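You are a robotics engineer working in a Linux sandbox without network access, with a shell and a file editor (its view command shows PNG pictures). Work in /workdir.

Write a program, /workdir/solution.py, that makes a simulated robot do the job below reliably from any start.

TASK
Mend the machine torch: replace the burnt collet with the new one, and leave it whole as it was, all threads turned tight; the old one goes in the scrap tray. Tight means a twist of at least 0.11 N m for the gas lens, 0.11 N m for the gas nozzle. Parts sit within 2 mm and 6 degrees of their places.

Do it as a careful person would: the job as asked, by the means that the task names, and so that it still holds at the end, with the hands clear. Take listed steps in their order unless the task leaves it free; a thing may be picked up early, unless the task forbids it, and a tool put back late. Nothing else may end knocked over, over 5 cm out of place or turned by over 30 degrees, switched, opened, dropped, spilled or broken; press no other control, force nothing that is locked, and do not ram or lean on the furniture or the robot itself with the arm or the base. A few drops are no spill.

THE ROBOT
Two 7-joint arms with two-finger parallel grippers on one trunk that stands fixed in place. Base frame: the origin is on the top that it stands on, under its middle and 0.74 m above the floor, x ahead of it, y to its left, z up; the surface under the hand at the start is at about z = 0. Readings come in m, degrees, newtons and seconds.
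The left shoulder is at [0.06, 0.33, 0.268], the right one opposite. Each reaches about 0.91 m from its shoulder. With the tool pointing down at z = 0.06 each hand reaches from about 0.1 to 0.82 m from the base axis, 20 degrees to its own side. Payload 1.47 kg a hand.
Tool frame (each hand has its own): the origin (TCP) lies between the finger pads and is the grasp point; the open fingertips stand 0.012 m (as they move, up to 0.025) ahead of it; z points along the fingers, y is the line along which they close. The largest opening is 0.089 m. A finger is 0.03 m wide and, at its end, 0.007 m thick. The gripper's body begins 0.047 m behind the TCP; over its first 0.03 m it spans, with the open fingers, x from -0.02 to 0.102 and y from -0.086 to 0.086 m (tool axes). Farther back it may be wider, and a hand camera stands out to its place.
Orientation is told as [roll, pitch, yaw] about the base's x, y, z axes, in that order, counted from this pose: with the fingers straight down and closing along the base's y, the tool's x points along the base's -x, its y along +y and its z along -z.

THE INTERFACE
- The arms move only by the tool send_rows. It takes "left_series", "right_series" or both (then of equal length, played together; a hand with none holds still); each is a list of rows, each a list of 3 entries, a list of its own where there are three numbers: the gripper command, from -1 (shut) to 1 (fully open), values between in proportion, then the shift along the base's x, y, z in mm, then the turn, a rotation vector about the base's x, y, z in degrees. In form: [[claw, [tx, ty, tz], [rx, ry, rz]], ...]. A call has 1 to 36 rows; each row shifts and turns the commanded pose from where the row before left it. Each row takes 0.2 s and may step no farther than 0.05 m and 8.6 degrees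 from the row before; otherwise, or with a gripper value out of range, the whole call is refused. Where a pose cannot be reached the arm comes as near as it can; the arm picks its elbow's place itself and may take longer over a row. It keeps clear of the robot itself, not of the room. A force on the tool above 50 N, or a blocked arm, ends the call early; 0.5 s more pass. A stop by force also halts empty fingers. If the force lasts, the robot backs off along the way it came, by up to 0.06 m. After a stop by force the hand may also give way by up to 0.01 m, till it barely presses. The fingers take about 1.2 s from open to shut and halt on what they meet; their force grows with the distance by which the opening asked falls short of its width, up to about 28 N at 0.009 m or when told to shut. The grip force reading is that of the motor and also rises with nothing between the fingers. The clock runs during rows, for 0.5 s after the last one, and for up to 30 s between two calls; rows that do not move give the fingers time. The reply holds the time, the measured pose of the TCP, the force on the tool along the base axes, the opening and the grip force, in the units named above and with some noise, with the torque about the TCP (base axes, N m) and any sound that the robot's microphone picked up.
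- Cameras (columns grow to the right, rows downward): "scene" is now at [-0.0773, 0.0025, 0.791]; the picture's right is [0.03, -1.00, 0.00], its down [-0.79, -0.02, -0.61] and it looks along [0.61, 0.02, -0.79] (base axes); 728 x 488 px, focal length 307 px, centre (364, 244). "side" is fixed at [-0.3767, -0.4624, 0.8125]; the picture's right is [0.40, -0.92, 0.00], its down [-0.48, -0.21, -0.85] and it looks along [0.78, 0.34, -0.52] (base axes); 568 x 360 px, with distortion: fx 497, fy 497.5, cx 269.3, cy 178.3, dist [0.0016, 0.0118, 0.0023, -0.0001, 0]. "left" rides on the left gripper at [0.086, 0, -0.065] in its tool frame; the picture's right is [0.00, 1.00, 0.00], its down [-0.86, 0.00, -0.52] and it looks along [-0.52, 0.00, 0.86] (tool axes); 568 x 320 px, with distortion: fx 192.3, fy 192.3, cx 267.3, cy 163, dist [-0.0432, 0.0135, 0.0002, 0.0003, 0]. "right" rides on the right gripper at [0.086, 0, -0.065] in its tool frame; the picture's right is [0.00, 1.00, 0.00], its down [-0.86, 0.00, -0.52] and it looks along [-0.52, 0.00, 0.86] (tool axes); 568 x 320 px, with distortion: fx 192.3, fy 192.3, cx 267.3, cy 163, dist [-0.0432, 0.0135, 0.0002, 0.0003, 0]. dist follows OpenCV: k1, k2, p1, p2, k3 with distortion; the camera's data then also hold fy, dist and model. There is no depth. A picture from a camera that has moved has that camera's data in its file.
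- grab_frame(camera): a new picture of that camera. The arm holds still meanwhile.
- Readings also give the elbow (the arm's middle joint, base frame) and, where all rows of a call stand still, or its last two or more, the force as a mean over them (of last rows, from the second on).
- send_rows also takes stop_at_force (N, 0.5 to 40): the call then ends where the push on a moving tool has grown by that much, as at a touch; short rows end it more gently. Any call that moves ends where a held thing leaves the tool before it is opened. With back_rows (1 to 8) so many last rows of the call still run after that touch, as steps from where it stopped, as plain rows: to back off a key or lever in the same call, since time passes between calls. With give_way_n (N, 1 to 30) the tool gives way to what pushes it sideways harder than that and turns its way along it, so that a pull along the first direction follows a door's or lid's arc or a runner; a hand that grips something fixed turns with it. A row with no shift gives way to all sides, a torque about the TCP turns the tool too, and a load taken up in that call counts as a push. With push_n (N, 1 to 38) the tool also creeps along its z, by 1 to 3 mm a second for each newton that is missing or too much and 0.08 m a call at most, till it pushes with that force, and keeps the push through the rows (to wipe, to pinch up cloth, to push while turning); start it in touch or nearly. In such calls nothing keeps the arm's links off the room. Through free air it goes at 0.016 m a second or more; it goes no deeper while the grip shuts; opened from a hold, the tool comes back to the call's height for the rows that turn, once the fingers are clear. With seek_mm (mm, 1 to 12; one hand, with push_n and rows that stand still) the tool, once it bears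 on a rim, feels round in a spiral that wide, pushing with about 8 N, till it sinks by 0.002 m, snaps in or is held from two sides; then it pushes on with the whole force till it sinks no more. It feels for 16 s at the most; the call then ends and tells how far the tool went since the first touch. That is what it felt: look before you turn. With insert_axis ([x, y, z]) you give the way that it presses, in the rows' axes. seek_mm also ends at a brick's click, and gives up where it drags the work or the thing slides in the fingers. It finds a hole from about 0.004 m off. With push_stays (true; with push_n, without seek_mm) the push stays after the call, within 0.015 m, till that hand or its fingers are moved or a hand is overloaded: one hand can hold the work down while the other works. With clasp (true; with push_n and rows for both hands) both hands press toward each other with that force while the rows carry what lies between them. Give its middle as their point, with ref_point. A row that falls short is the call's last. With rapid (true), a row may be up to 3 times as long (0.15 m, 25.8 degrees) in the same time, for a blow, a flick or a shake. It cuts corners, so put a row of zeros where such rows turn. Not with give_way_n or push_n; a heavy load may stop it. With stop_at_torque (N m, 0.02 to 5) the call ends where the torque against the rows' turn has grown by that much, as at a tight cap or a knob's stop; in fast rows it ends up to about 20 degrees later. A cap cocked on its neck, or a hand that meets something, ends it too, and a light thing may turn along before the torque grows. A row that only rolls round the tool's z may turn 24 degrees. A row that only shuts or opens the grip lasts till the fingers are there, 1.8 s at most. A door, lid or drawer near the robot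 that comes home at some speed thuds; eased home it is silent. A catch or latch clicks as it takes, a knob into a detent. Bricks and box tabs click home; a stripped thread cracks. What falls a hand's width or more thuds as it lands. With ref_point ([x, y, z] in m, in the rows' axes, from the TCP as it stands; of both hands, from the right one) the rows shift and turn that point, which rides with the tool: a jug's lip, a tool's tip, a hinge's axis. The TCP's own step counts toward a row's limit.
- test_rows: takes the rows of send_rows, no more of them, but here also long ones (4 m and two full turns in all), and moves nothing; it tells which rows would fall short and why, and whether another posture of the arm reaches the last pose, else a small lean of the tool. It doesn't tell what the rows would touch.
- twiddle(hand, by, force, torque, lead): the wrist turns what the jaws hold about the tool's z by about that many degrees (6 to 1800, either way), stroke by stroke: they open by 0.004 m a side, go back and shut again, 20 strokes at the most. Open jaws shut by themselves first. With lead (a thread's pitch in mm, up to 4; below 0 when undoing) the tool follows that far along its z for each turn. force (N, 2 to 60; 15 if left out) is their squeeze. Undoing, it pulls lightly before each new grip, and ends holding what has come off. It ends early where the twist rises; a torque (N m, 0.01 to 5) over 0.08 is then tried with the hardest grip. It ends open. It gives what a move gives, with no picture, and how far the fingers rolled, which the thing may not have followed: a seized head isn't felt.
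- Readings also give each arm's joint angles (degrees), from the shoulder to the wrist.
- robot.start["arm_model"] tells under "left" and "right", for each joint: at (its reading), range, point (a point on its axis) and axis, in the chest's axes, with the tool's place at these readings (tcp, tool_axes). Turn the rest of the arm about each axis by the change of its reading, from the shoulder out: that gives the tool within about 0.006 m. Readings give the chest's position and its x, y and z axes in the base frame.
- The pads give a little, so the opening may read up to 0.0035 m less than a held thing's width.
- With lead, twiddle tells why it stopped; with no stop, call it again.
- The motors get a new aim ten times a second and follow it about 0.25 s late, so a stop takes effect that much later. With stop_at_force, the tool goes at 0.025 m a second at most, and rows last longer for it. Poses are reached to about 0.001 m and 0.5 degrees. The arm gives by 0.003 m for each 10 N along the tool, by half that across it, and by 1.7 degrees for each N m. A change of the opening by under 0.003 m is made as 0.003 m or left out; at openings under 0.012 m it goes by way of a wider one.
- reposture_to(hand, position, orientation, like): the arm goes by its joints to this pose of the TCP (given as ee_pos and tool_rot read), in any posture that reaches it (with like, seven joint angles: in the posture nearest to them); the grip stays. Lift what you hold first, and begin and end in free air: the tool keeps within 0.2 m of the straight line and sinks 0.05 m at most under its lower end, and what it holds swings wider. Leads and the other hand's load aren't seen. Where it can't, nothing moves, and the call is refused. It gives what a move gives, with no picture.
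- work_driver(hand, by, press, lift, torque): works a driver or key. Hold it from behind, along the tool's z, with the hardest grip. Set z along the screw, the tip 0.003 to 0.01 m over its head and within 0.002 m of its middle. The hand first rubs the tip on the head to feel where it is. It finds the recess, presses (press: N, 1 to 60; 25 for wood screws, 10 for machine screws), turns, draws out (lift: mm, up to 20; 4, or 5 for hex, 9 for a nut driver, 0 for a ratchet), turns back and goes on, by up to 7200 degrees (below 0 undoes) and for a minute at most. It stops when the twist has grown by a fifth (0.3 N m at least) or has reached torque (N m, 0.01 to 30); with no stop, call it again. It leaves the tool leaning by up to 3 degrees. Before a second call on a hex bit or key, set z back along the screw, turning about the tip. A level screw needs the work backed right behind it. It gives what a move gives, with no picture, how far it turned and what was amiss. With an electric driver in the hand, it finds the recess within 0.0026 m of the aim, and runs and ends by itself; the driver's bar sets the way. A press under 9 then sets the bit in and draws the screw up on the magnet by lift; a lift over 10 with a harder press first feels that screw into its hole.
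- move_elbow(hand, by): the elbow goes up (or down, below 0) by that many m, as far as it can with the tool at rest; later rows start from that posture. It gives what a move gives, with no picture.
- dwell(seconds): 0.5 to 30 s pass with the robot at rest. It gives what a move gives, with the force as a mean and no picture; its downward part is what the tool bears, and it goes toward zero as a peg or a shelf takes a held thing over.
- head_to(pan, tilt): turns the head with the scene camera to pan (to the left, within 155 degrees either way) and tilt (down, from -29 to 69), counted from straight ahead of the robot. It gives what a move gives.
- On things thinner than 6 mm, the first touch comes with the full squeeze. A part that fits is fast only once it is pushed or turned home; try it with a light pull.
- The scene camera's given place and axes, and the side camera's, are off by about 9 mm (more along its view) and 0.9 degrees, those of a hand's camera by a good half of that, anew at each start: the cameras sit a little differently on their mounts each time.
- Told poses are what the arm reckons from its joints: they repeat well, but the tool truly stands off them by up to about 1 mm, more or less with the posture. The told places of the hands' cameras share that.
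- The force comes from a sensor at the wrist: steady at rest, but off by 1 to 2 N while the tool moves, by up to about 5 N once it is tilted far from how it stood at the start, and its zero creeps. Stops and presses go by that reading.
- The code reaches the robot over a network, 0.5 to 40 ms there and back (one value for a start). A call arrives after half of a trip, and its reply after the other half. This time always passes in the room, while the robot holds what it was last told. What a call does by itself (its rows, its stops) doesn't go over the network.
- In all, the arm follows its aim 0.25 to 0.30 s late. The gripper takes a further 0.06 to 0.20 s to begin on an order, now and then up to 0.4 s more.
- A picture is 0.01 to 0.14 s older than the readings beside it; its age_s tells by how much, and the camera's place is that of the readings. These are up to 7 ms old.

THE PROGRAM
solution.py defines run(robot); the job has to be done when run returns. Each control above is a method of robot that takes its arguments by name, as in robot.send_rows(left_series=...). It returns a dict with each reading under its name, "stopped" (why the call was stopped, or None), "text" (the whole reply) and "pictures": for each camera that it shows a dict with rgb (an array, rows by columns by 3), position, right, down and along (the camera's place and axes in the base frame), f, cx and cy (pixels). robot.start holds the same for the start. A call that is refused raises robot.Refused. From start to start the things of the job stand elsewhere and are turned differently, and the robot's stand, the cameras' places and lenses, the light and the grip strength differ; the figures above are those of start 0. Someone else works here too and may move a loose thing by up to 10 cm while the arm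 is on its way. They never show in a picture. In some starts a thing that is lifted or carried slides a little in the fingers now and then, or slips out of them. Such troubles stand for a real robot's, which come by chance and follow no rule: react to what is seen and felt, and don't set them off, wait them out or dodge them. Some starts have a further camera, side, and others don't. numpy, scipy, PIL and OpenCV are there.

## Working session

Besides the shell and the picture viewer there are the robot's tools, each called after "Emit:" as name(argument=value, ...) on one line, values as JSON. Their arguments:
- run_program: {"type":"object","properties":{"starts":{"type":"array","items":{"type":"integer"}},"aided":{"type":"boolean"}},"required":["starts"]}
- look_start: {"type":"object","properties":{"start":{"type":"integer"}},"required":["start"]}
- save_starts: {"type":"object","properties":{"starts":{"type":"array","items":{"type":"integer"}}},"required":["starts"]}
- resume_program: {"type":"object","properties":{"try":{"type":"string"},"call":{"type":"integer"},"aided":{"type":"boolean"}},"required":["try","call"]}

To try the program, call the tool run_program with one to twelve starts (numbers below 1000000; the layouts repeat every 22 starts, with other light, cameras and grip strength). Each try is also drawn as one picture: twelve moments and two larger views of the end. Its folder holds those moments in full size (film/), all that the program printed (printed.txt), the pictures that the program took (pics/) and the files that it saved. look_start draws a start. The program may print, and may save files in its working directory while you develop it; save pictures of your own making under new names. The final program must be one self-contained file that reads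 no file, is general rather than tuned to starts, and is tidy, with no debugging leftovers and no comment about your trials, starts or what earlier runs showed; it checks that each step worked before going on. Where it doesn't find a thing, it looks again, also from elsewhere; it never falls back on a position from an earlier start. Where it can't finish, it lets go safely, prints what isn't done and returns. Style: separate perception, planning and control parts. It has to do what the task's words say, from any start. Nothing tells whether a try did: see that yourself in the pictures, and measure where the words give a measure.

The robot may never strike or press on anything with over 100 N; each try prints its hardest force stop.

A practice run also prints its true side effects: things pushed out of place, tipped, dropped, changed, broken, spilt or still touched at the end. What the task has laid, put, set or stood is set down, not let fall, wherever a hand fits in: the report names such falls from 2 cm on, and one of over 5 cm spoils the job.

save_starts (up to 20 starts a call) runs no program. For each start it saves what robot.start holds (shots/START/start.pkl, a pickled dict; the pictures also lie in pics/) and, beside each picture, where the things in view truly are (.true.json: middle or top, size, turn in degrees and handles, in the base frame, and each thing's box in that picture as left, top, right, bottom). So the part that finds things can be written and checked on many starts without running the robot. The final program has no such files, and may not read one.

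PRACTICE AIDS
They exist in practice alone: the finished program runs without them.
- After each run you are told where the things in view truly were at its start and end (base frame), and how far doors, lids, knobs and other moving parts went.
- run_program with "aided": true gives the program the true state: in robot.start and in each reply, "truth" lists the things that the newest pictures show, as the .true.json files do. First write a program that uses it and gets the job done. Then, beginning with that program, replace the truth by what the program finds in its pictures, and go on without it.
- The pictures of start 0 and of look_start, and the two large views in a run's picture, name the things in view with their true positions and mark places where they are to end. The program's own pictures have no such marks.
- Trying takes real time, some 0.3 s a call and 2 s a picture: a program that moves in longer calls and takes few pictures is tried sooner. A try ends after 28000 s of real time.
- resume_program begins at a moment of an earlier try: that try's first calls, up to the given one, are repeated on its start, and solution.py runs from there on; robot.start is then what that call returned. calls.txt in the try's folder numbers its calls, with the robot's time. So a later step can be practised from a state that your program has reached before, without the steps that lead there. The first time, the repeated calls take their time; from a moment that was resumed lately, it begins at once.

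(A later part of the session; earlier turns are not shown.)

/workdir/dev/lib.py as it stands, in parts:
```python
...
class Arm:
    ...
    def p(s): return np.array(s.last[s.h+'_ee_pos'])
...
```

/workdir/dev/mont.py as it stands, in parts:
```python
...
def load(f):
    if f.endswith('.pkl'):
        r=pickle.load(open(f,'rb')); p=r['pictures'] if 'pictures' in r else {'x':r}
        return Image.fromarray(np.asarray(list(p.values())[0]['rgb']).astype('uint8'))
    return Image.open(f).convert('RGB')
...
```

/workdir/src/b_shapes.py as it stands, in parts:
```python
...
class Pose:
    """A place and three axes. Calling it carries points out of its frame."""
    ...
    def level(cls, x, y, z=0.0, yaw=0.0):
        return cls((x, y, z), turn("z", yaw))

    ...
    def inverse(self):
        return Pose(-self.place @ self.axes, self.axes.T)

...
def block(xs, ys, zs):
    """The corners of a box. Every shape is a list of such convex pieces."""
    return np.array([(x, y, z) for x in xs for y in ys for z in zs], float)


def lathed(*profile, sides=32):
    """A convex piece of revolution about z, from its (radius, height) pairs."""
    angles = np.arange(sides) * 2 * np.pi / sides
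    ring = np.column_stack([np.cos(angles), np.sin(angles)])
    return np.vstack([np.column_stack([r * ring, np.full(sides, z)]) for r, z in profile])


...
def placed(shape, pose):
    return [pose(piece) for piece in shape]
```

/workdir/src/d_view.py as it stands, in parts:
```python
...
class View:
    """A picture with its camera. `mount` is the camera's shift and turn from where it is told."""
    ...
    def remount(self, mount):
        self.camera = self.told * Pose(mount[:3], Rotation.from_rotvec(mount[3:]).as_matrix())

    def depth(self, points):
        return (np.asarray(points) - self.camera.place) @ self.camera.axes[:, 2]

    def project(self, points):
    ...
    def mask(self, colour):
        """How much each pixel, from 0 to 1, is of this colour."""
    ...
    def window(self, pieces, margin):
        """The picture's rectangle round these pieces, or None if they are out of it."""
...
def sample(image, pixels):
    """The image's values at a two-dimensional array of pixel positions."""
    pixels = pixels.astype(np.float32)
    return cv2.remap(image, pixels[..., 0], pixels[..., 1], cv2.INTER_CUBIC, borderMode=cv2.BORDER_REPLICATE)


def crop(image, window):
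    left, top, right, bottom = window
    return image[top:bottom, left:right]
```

View /tmp/m.png

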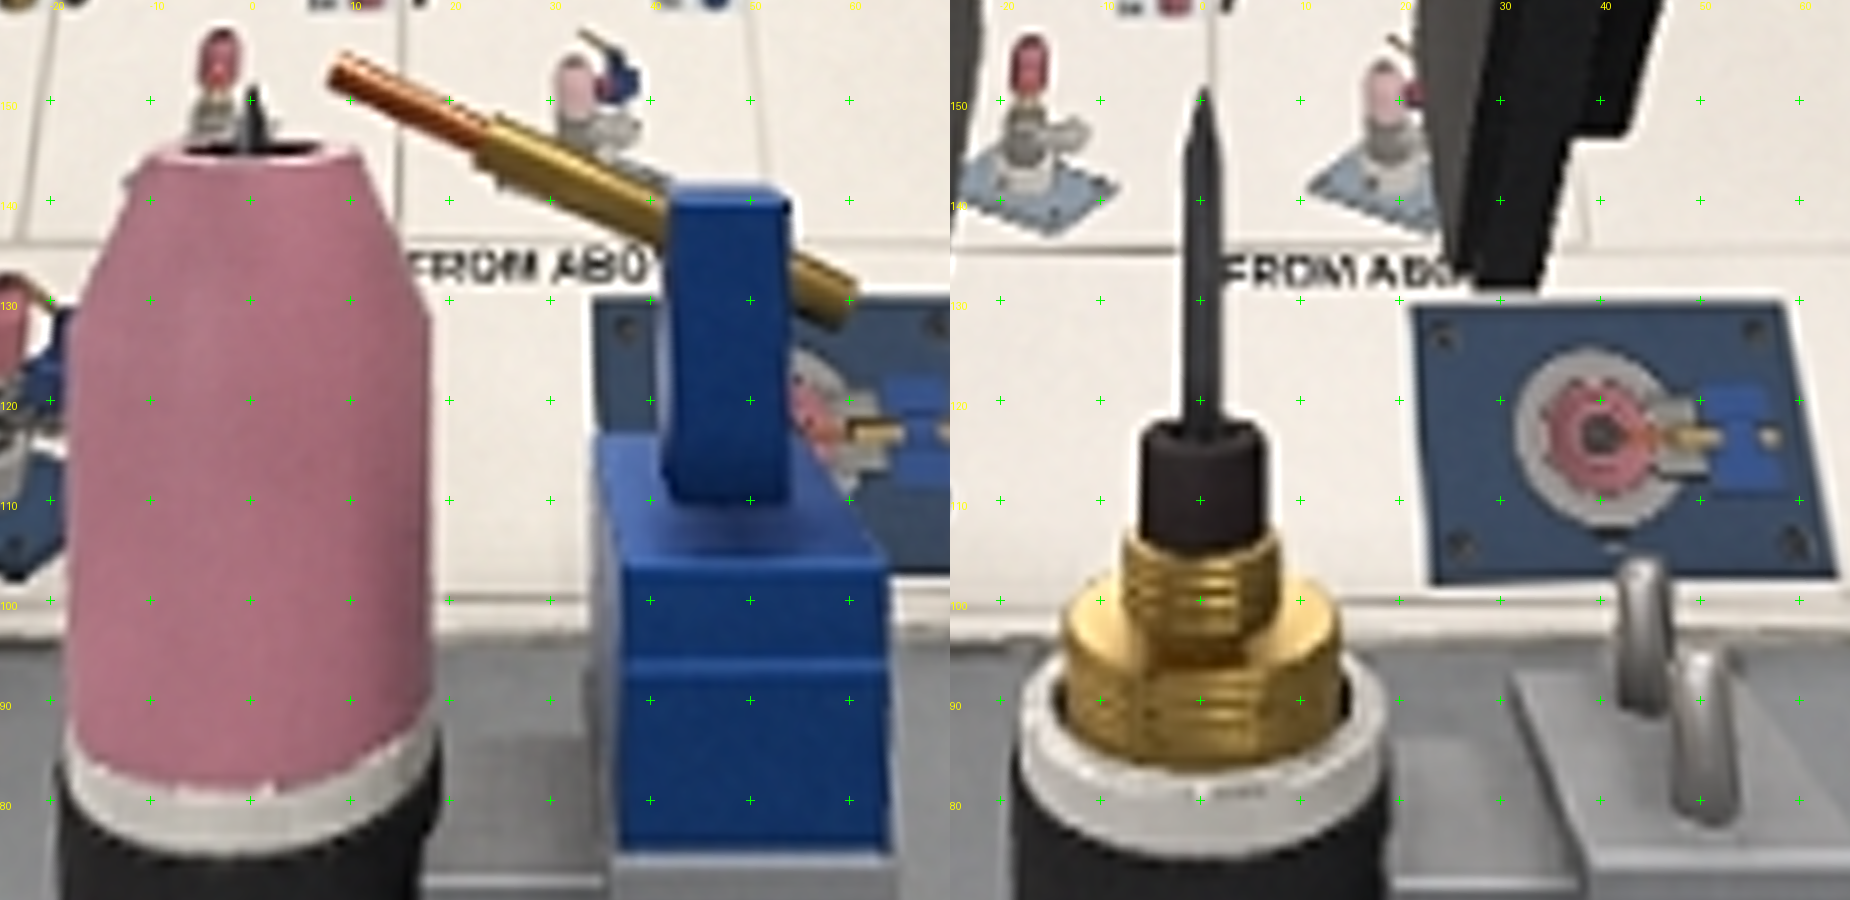

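```bash
cd /workdir; cat > src/c_things.py <<'E'
@dataclass(frozen=True, eq=False)
class Thing:
    """A thing in its own frame: the origin in the middle of its foot, z up."""
    name: str
    colour: str
    coloured: list
    other: tuple = ()

    @property
    def shape(self):
        return [*self.coloured, *self.other]

    @property
    def height(self):
        return max(piece[:, 2].max() for piece in self.shape)

    @property
    def middle(self):
        points = np.vstack(self.coloured)
        return (points.min(0) + points.max(0)) / 2


@dataclass(frozen=True, eq=False)
class Part(Thing):
    """A thing that belongs on the torch."""
    seat: tuple = ()        # its origin in the torch's frame
    width: float = 0.0      # between the fingers
    hold: float = 0.0       # the TCP's height over its foot in an upright grasp
    entry: float = 0.0      # how far over its seat it is free to move sideways
    round: bool = True


COLLET = [lathed((0.0043, 0), (0.0043, 0.020)), lathed((0.00635, 0.020), (0.00635, 0.031))]
GUIDE = Part("wire guide", "blue",
             [block((-0.012, 0.012), (-0.018, 0.018), (0, 0.026)),
              block((-0.005, 0.005), (-0.005, 0.005), (0.026, 0.056))],
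             (rod((0.013, 0.0445), (-0.0235, 0.061), 0.003), rod((-0.0235, 0.061), (-0.0385, 0.068), 0.002)),
             seat=(0.047, 0, 0.085), width=0.036, hold=0.031, entry=0.017, round=False)
NOZZLE = Part("gas nozzle", "pink", [lathed((0.018, 0), (0.018, 0.037), (0.0102, 0.054))],
              seat=(0, 0, 0.091), width=0.036, hold=0.035, entry=0.062)
LENS = Part("gas lens", "brass", [lathed((0.011, 0), (0.011, 0.026))],
            seat=(0, 0, 0.099), width=0.022, hold=0.030, entry=0.054)
ELECTRODE = Part("electrode", "dark", [lathed((0.002, 0), (0.002, 0.060), (0.0003, 0.067), sides=12)],
                 seat=(0, 0, 0.085), width=0.004, hold=0.065, entry=0.032)
OLD_COLLET = Part("burnt collet", "dark", COLLET, seat=(0, 0, 0.086), width=0.0127, hold=0.046, entry=0.020)
NEW_COLLET = Part("new collet", "copper", COLLET, seat=(0, 0, 0.086), width=0.0127, hold=0.046, entry=0.020)

# The torch without its loose parts, on its plate; x points to the wire guide's bracket.
TORCH = Thing("torch", "blue", [block((-0.060, 0.070), (-0.045, 0.045), (0, 0.010))],
              (lathed((0.028, 0.010), (0.028, 0.036)), lathed((0.019, 0.036), (0.019, 0.091)),
               lathed((0.014, 0.091), (0.014, 0.098)), lathed((0.008, 0.098), (0.008, 0.106)),
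               block((0.015, 0.060), (-0.013, 0.013), (0.068, 0.078)),
               block((0.034, 0.060), (-0.019, 0.019), (0.078, 0.085))))
HOLDER = Thing("spares holder", "white", [block((-0.075, 0.075), (-0.025, 0.025), (0, 0.030))])
TRAY = Thing("scrap tray", "red", [block((-0.060, 0.060), (-0.045, 0.045), (0, 0.025))])
SLOTTED_BLOCK = Thing("slotted block", "red", [block((-0.028, 0.028), (-0.020, 0.020), (0, 0.024))])
LEAFLET = Thing("leaflet", "white",
                [np.array([(x, y, z) for x in (-0.21, 0.21) for y, z in ((-0.096, 0), (0.09, 0.265))])])


E
cat > src/e_fit.py <<'E'
def within(pixels, hull, margin):
    """Which pixels lie in this convex polygon, grown by the margin."""
    edges = np.roll(hull, -1, 0) - hull
    normals = np.column_stack([edges[:, 1], -edges[:, 0]])
    normals /= np.linalg.norm(normals, axis=1, keepdims=True) + 1e-9
    return np.all(pixels @ normals.T - (hull * normals).sum(1) < margin, axis=1)


def hull_of(view, piece):
    pixels = view.project(piece)
    order = cv2.convexHull(pixels.astype(np.float32), returnPoints=False)[:, 0]
    return order, pixels[order]


def outline(view, shape, pose, hiders):
    """Points on the shape's visible outline, in its own frame, and their normals in the picture."""
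    pieces = placed(shape, pose)
    if view.window(pieces, 0) is None:
        return np.zeros((0, 3)), np.zeros((0, 2))
    hulls = [hull_of(view, piece) for piece in pieces]
    covers = [hull_of(view, piece)[1] for piece in hiders if view.depth(piece).min() > 0.01]
    points, normals = [], []
    for piece, (order, hull) in zip(shape, hulls):
        edges = np.roll(hull, -1, 0) - hull
        lengths = np.linalg.norm(edges, axis=1) + 1e-9
        ends = np.cumsum(lengths)
        stations = np.arange(0.5, ends[-1], max(1.0, ends[-1] / 160))
        k = np.searchsorted(ends, stations)
        share = (1 - (ends[k] - stations) / lengths[k])[:, None]
        spots = piece[order[k]] * (1 - share) + piece[np.roll(order, -1)[k]] * share
        pixels = view.project(pose(spots))
        shown = view.covers(pixels, 4)
        for _, other in hulls:
            if other is not hull:
                shown &= ~within(pixels, other, 1.0)
        for cover in covers:
            shown &= ~within(pixels, cover, 2.0)
        points.append(spots[shown])
        normals.append((np.column_stack([edges[k, 1], -edges[k, 0]]) / lengths[k, None])[shown])
    return np.vstack(points), np.vstack(normals)


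def edge_offsets(view, colour, pixels, normals, reach):
    """How far along each normal the colour's edge lies, and whether there is one."""
    steps = np.arange(-reach - 2.0, reach + 2.01, 0.25)
    lines = pixels[:, None] + steps[:, None] * normals[:, None]
    strength = sample(view.mask(colour), lines)
    if reach > 2:
        profile, least = strength, 0.3
    else:
        colours = sample(view.image, lines)
        contrast = colours[:, np.abs(steps + 2) < 1].mean(1) - colours[:, np.abs(steps - 2) < 1].mean(1)
        contrast /= np.linalg.norm(contrast, axis=1, keepdims=True) + 1e-6
        profile, least = (colours * contrast[:, None]).sum(2), 0.08
    fall = profile[:, :-6] - profile[:, 6:]
    middles = steps[3:-3]
    best = np.argmax(fall * (np.abs(middles) <= reach) * (1 - 0.4 * (middles / reach) ** 2), axis=1)
    best = np.clip(best, 1, len(middles) - 2)
    rows = np.arange(len(best))
    before, peak, after = fall[rows, best - 1], fall[rows, best], fall[rows, best + 1]
    nudge = np.clip(0.5 * (before - after) / np.minimum(before - 2 * peak + after, -1e-6), -1, 1)
    inside = strength[rows, np.maximum(best - 4, 0)]
    return middles[best] + 0.25 * nudge, (peak > least) & (inside > 0.3)


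@dataclass
class Target:
    """Something to be fitted: `pose` makes its pose from the fit's unknowns."""
    shape: list
    colour: str
    pose: object
    hiders: object = lambda unknowns: []


def fit_outlines(views, targets, start, spread, reaches=(4, 3, 1.5, 1.5), mount=None):
    """The unknowns that lay the targets' outlines on the edges in the views.

    `spread` is how far each may stray from `start`; `mount` makes the cameras' mount
    from them. Also returns the share of the outlines that found their edge.
    """
    start, spread = np.array(start, float), np.array(spread, float)
    state = np.zeros(len(start) + len(targets))

    def unknowns(state):
        values = start + spread * state[:len(start)]
        if mount:
            for view in views:
                view.remount(mount(values))
        return values

    def misses(state, matches):
        values = unknowns(state)
        poses = [target.pose(values) for target in targets]
        gaps = [((view.project(poses[k](points)) - edges) * normals).sum(1) + 0.5 * state[len(start) + k]
                for view, k, points, normals, edges in matches]
        return np.concatenate(gaps)

    share = 0.0
    for reach in reaches:
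        values, matches, total = unknowns(state), [], 0
        for view in views:
            for k, target in enumerate(targets):
                pose = target.pose(values)
                points, normals = outline(view, target.shape, pose, target.hiders(values) + view.own)
                if len(points):
                    pixels = view.project(pose(points))
                    offsets, found = edge_offsets(view, target.colour, pixels, normals, reach)
                    edges = pixels + offsets[:, None] * normals
                    matches.append((view, k, points[found], normals[found], edges[found]))
                    total += len(points)
        if sum(len(match[2]) for match in matches) < 10:
            return values, 0.0
        scale = 0.2 * reach

        def cost(state):
            gaps = misses(state, matches) / scale
            return np.concatenate([np.sign(gaps) * np.sqrt(np.log1p(gaps ** 2)), state])

        state = least_squares(cost, state, method="lm", max_nfev=12 * (len(state) + 1)).x
        share = np.count_nonzero(np.abs(misses(state, matches)) < 0.7) / total
    return unknowns(state), share


E
cat > dev/base.py <<'E'
import pickle,glob,json,os,time
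_src=''.join(open(f).read() for f in sorted(glob.glob('/workdir/src/*.py')))
exec(compile(_src,'solution','exec'))
from PIL import Image,ImageDraw
np.set_printoptions(precision=4,suppress=True,linewidth=200)
def V(f,cal=None,own=()):
    r=pickle.load(open(f,'rb')); return View(list(r['pictures'].values())[0],cal,own)
def overlay(v,items,win=None,s=4,margin=15):
    if win is None: win=v.window([p for sh,po,_ in items for p in placed(sh,po)],margin)
    im=Image.fromarray(np.clip(crop(v.image,win)*120,0,255).astype('uint8')); im=im.resize((im.width*s,im.height*s),Image.BICUBIC); d=ImageDraw.Draw(im)
    for sh,po,hid in items:
        pts,_=outline(v,sh,po,hid)
        if len(pts):
            for u,w in (v.project(po(pts))-win[:2]+0.5)*s: d.point([u,w],fill=(0,255,0)); d.point([u-1,w],fill=(0,255,0))
    return im
def sheet(ims,n=4,out='/tmp/m.png',labels=None):
    w=max(i.width for i in ims);h=max(i.height for i in ims)
    W=Image.new('RGB',(w*n,h*((len(ims)+n-1)//n))); d=ImageDraw.Draw(W)
    for k,i in enumerate(ims):
        W.paste(i,((k%n)*w,(k//n)*h))
        if labels: d.text(((k%n)*w+2,(k//n)*h+2),str(labels[k]),fill=(255,255,0))
    W.save(out)
E
cat > /tmp/t.py <<'E'
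exec(open('dev/base.py').read())
cal=np.load('/tmp/cal0.npy')
fs=['runs/005_start0/b%d.pkl'%i for i in (1,2,3,4,5,6)]
vs=[V(f,cal) for f in fs]
T=Pose.level(0.6,-0.075)
def seat(p): return T*Pose(p.seat)
noz=placed(NOZZLE.shape,seat(NOZZLE)); gd=placed(GUIDE.shape,seat(GUIDE)); body=placed(TORCH.other,T)
# shape parameters via affine poses
def aff(base):
    return lambda u: Pose(base.place+[u[0],0,0],np.diag(1+u[1:4]))
for name,sh,col,base,hid,dim in [('plate',TORCH.coloured,'blue',T,noz+gd+body,(130,90,10)),('guide',GUIDE.coloured,'blue',seat(GUIDE),noz+placed(GUIDE.other,seat(GUIDE)),(24,36,56)),('nozzle',NOZZLE.coloured,'pink',seat(NOZZLE),gd,(36,36,54))]:
    t0=time.time()
    u,sh_=fit_outlines(vs,[Target(sh,col,aff(base),lambda u:hid)],[0,0,0,0],[0.003,0.1,0.1,0.3])
    print(name,u[0]*1000,(1+u[1:])*dim,sh_,time.time()-t0)
vv=[V('runs/004_start0/a9.pkl',cal),V('runs/004_start0/a8.pkl',cal),V('runs/011_start0/h8.pkl',cal)]
ims=[overlay(v,[(TORCH.coloured,T,noz+gd+body),(GUIDE.shape,seat(GUIDE),noz),(NOZZLE.coloured,seat(NOZZLE),gd),(TORCH.other,T,noz+gd)],s=4,margin=5) for v in vs[1:3]+vs[5:]]
for v in vv:
    u,s=fit_outlines([v],[Target(COLLET,'copper',lambda u:Pose.level(*u))],[0.43,-0.156],[0.01,0.01]); print(u,s)
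    ims.append(overlay(v,[(COLLET,Pose.level(*u),[])],s=10,margin=6))
sheet(ims,3)
E
python3 /tmp/t.py
```

```text
plate -0.10685025802390655 [126.9459  88.3285  13.3172] 0.907563025210084 0.26081275939941406
guide -0.03155072000808413 [23.6051 35.6974 56.1601] 0.834061135371179 0.12100076675415039
nozzle 0.1170613628654492 [35.0632 35.1848 54.4762] 0.6949152542372882 0.12987685203552246
[ 0.4294 -0.1552] 0.9647058823529412
[ 0.4292 -0.1551] 1.0
[ 0.4292 -0.1553] 1.0
```

View /tmp/m.png

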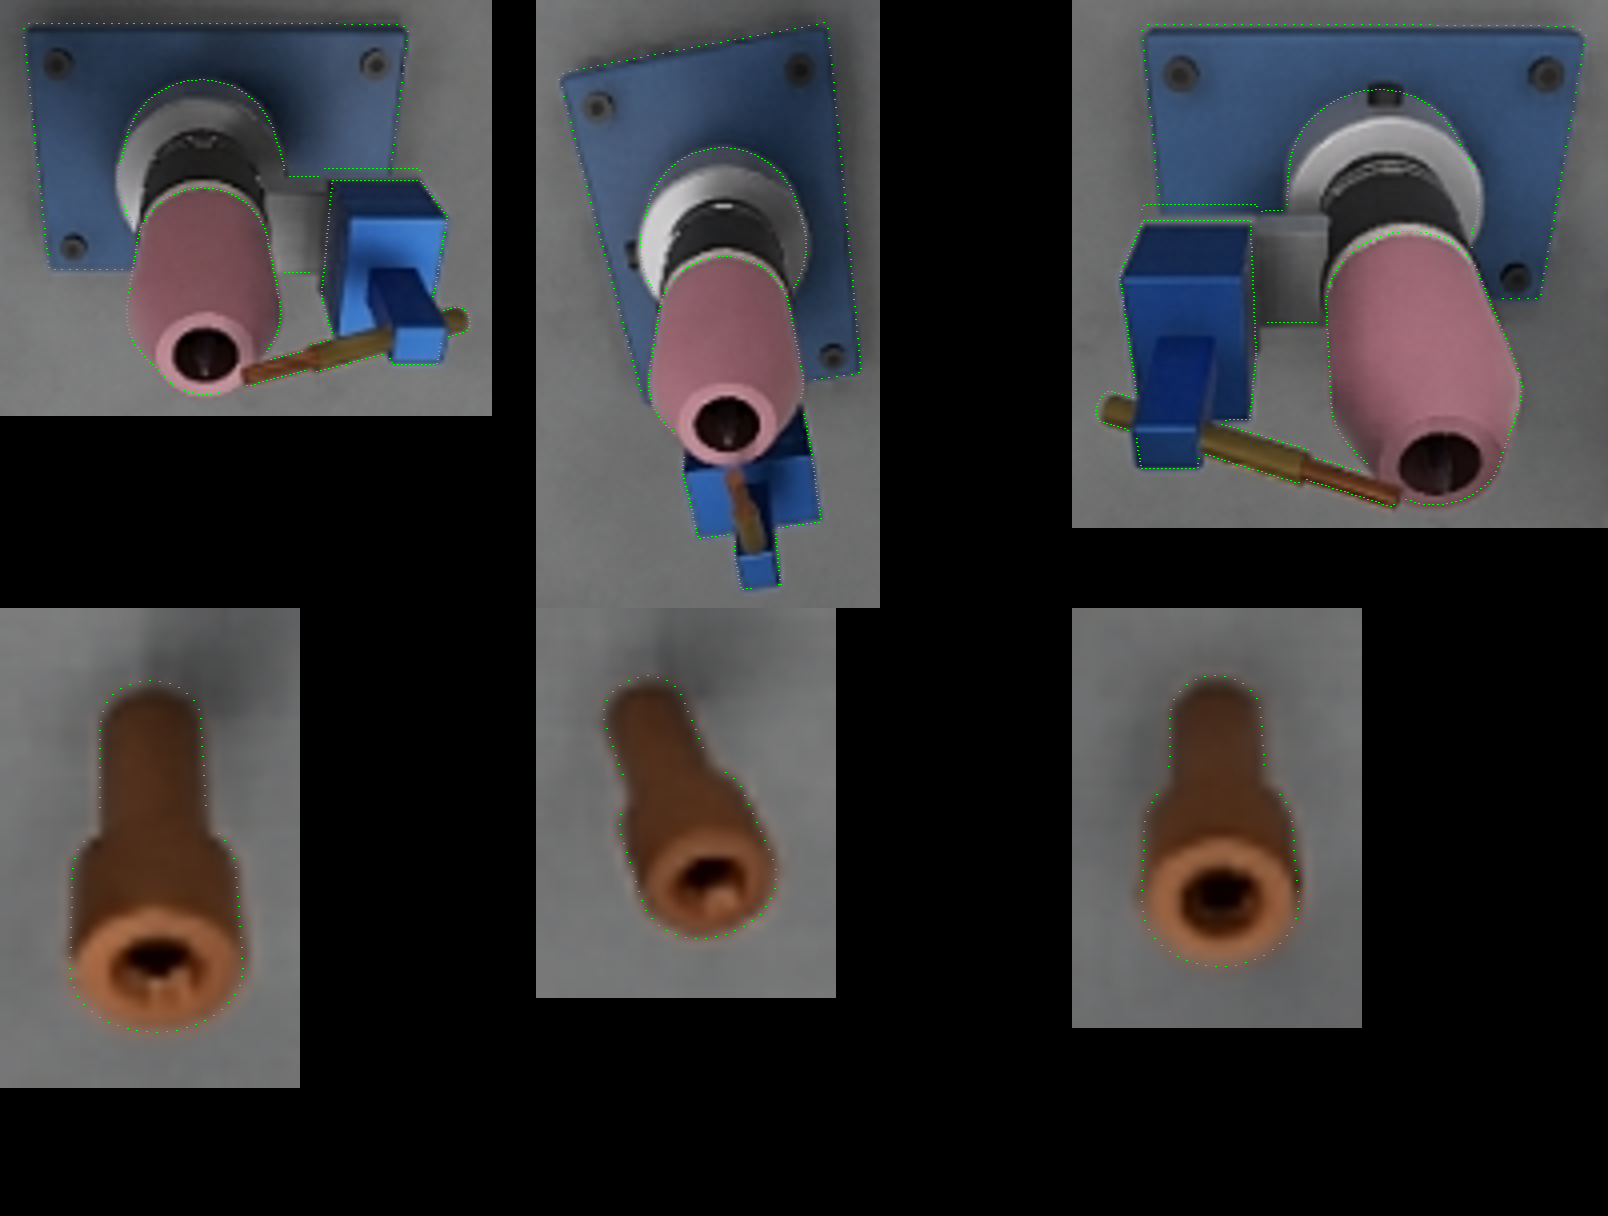

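```bash
cd /workdir; cat > /tmp/t.py <<'E'
exec(open('dev/base.py').read())
from scipy.optimize import minimize
cal=np.load('/tmp/cal0.npy')
vs=[V('runs/005_start0/b%d.pkl'%i,cal) for i in (1,2,3,4,5,6,8)]+[V('runs/004_start0/a%d.pkl'%i,cal) for i in (1,2,3,6)]
T=Pose.level(0.6,-0.075)
def seat(p): return T*Pose(p.seat)
noz=placed(NOZZLE.shape,seat(NOZZLE)); gd=placed(GUIDE.shape,seat(GUIDE)); body=placed(TORCH.other,T)
def score(sh,po,col,hid,vs,show=False):
    o=[]
    for v in vs:
        pts,n=outline(v,sh,po,hid)
        if len(pts):
            d,f=edge_offsets(v,col,v.project(po(pts)),n,1.5); o.append(d[f])
    o=np.concatenate(o)
    if show: print('   n',len(o),'mean',o.mean(),'sd',o.std(),'mad',np.median(np.abs(o-np.median(o))))
    return np.mean(np.log1p((o/0.3)**2))
def cham(x0,x1,y,h,c):
    return np.vstack([block((x0,x1),(-y+c,y-c),(c,h-c)),block((x0+c,x1-c),(-y,y),(c,h-c)),block((x0+c,x1-c),(-y+c,y-c),(0,h))])
def fit(name,mk,p0,po,col,hid,vs):
    f=lambda p:score(mk(np.array(p)/1000),po,col,hid,vs)
    p0=np.array(p0,float)
    r=minimize(f,p0,method='Nelder-Mead',options=dict(maxfev=250,initial_simplex=np.vstack([p0,p0+0.6*np.eye(len(p0))])))
    print(name,r.x,r.fun,f(p0)); score(mk(r.x/1000),po,col,hid,vs,True)
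fit('plate',lambda p:[cham(*p)],[-60,70,45,12,1.5],T,'blue',noz+gd+body,vs)
fit('nozzle',lambda p:[lathed((p[0]-p[3],0),(p[0],p[3]),(p[0],p[1]),(p[2],p[4]))],[18,37,10.2,0.5,54],seat(NOZZLE),'pink',gd,vs)
fit('guide',lambda p:[cham(p[0],p[1],p[2],p[3],0.0006),block((p[4],p[5]),(-p[6],p[6]),(0.026,p[7]))],[-12,12,18,26,-5,5,5,56],seat(GUIDE),'blue',noz+placed(GUIDE.other,seat(GUIDE)),vs)
vv=[V(f,cal) for f in ('runs/004_start0/a9.pkl','runs/004_start0/a8.pkl','runs/011_start0/h8.pkl')]
fit('collet',lambda p:[lathed((p[0]-p[3],0),(p[0],p[3]),(p[0],p[2])),lathed((p[1],p[2]),(p[1],0.031-p[4]),(p[1]-p[4],0.031))],[4.3,6.35,20,0.6,0.6],Pose.level(0.4292,-0.1552),'copper',[],vv)
# fingers: rectify onto the tool plane x=+0.015
ims=[]
for f in ('005_start0/b7','005_start0/g60','005_start0/g20'):
    r=pickle.load(open('runs/'+f+'.pkl','rb')); v=V('runs/'+f+'.pkl',cal)
    tool=Pose(r['right_ee_pos'],Rotation.from_euler('xyz',r['right_tool_rot'],degrees=True).as_matrix()@np.diag([-1,1,-1]))
    res=0.0002; Yy,Z=np.meshgrid(np.arange(-0.01,0.09,res),np.arange(-0.07,0.035,res))
    uv=v.project(tool(np.c_[np.full(Z.size,0.015),Yy.ravel(),Z.ravel()])).reshape(*Z.shape,2)
    im=Image.fromarray(np.clip(sample(v.image,uv)*200,0,255).astype('uint8')); d=ImageDraw.Draw(im)
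    for y in range(0,90,10):
        d.text(((y/1000+0.01)/res,0),str(y),fill=(255,255,0))
        for z in range(-60,35,10): u,w=(y/1000+0.01)/res,(z/1000+0.07)/res; d.ellipse([u-1,w-1,u+1,w+1],fill=(0,255,0)); d.text((0,w),str(z),fill=(255,255,0))
    ims.append(im)
s=Image.open('shots/0/pics/000_side.png'); ims+= [s.crop((320,40,460,190)).resize((490,525),Image.BICUBIC),s.crop((80,0,220,150)).resize((490,525),Image.BICUBIC),s.crop((90,80,290,294)).resize((490,525),Image.BICUBIC)]
sheet(ims,3)
E
python3 /tmp/t.py
```

```text
plate [-59.7693  70.1434  44.9449  12.6127   1.6365] 0.48703152460246246 0.5506073175406108
   n 1362 mean -0.07946743883291946 sd 0.31781938143471417 mad 0.1615118607878685
nozzle [17.9527 37.3769 10.5405 -0.3806 54.2109] 0.9641729382575648 1.1675588510915986
   n 1269 mean 0.055668735288503676 sd 0.5757564477857022 mad 0.2634780192747712
guide [-12.0133  12.0821  17.8246  26.3109  -4.4345   5.9356   4.8927  55.8034] 0.6519968460283443 0.7981183941812977
   n 1186 mean -0.04704845072553631 sd 0.408697395774722 mad 0.2082878239452839
collet [ 4.275   6.3993 20.9801  1.2153  0.258 ] 0.3179471082960454 0.5237988750773939
   n 216 mean 0.011085796736686596 sd 0.21310253726436487 mad 0.13676082342863083Traceback (most recent call last):
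  File "/tmp/t.py", line 33, in <module>
    tool=Pose(r['right_ee_pos'],Rotation.from_euler('xyz',r['right_tool_rot'],degrees=True).as_matrix()@np.diag([-1,1,-1]))
              ~^^^^^^^^^^^^^^^^
KeyError: 'right_ee_pos'
```

View /tmp/m.png

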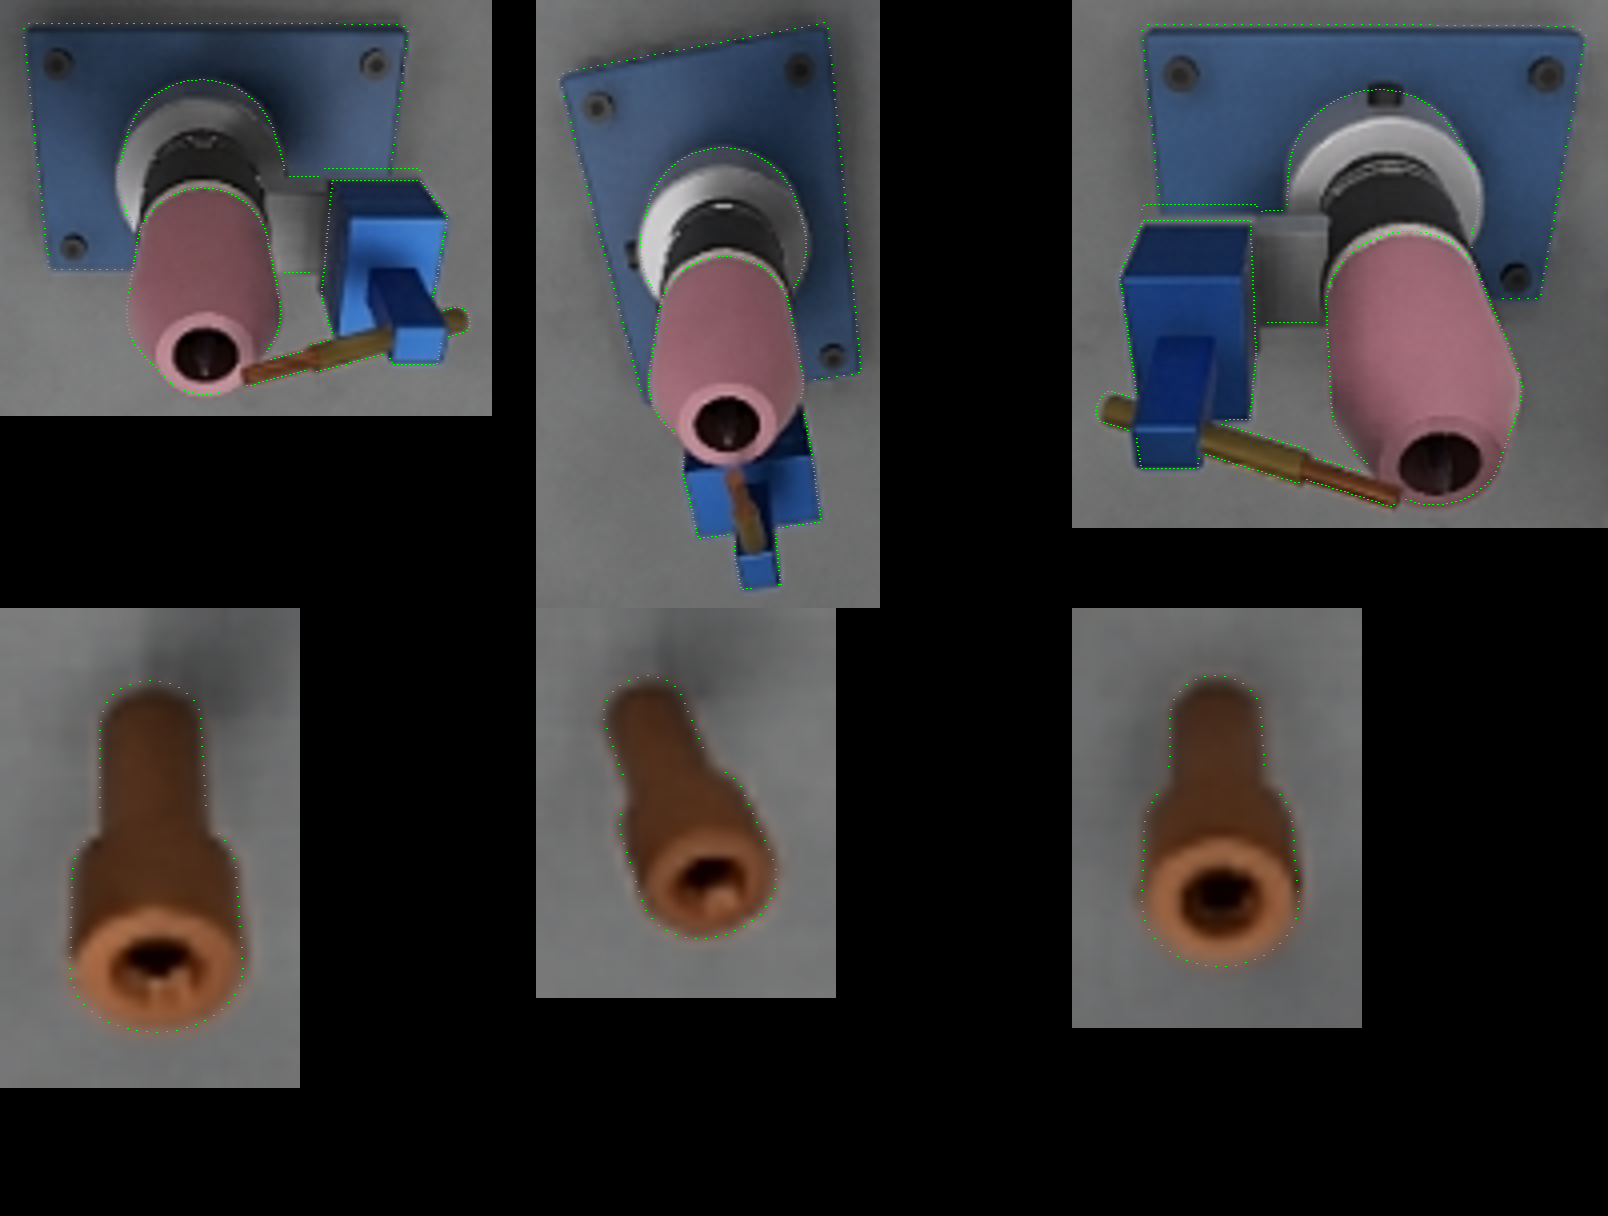

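```bash
cd /workdir; cat > /tmp/t.py <<'E'
exec(open('dev/base.py').read())
cal=np.load('/tmp/cal0.npy')
st=pickle.load(open('shots/0/start.pkl','rb'))
for h in ('left','right'):
    tool=Pose(st[h+'_ee_pos'],Rotation.from_euler('xyz',st[h+'_tool_rot'],degrees=True).as_matrix()@np.diag([-1,1,-1]))
    CAM=tool.inverse()*View(st['pictures'][h]).told; print(CAM.place,CAM.axes)
CAM=Pose((0.086,0,-0.065),np.array([[0,1,0],[-0.857,0,-0.5155],[-0.5155,0,0.857]]).T)
ims=[]
for f in ('005_start0/b7','005_start0/g60','005_start0/g20'):
    v=V('runs/'+f+'.pkl',cal); tool=v.told*CAM.inverse()
    res=0.0002; Yy,Z=np.meshgrid(np.arange(-0.01,0.09,res),np.arange(-0.07,0.035,res))
    uv=v.project(tool(np.c_[np.full(Z.size,0.015),Yy.ravel(),Z.ravel()])).reshape(*Z.shape,2)
    im=Image.fromarray(np.clip(sample(v.image,uv)*200,0,255).astype('uint8')); d=ImageDraw.Draw(im)
    for y in range(0,90,10):
        d.text(((y/1000+0.01)/res,0),str(y),fill=(255,255,0))
        for z in range(-60,35,10): u,w=(y/1000+0.01)/res,(z/1000+0.07)/res; d.ellipse([u-1,w-1,u+1,w+1],fill=(0,255,0)); d.text((0,w),str(z),fill=(255,255,0))
    ims.append(im)
s=Image.open('shots/0/pics/000_side.png'); ims+= [s.crop((320,40,460,190)).resize((490,525),Image.BICUBIC),s.crop((80,0,220,150)).resize((490,525),Image.BICUBIC),s.crop((90,80,290,294)).resize((490,525),Image.BICUBIC)]
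sheet(ims,3)
E
python3 /tmp/t.py
```

```text
[ 0.0869 -0.0003 -0.0645] [[ 0.0002 -0.8558 -0.5173]
 [ 1.      0.0003 -0.0001]
 [ 0.0003 -0.5173  0.8558]]
[ 0.0859 -0.0001 -0.0648] [[ 0.0009 -0.856  -0.517 ]
 [ 1.      0.0009  0.0003]
 [ 0.0002 -0.517   0.856 ]]
```

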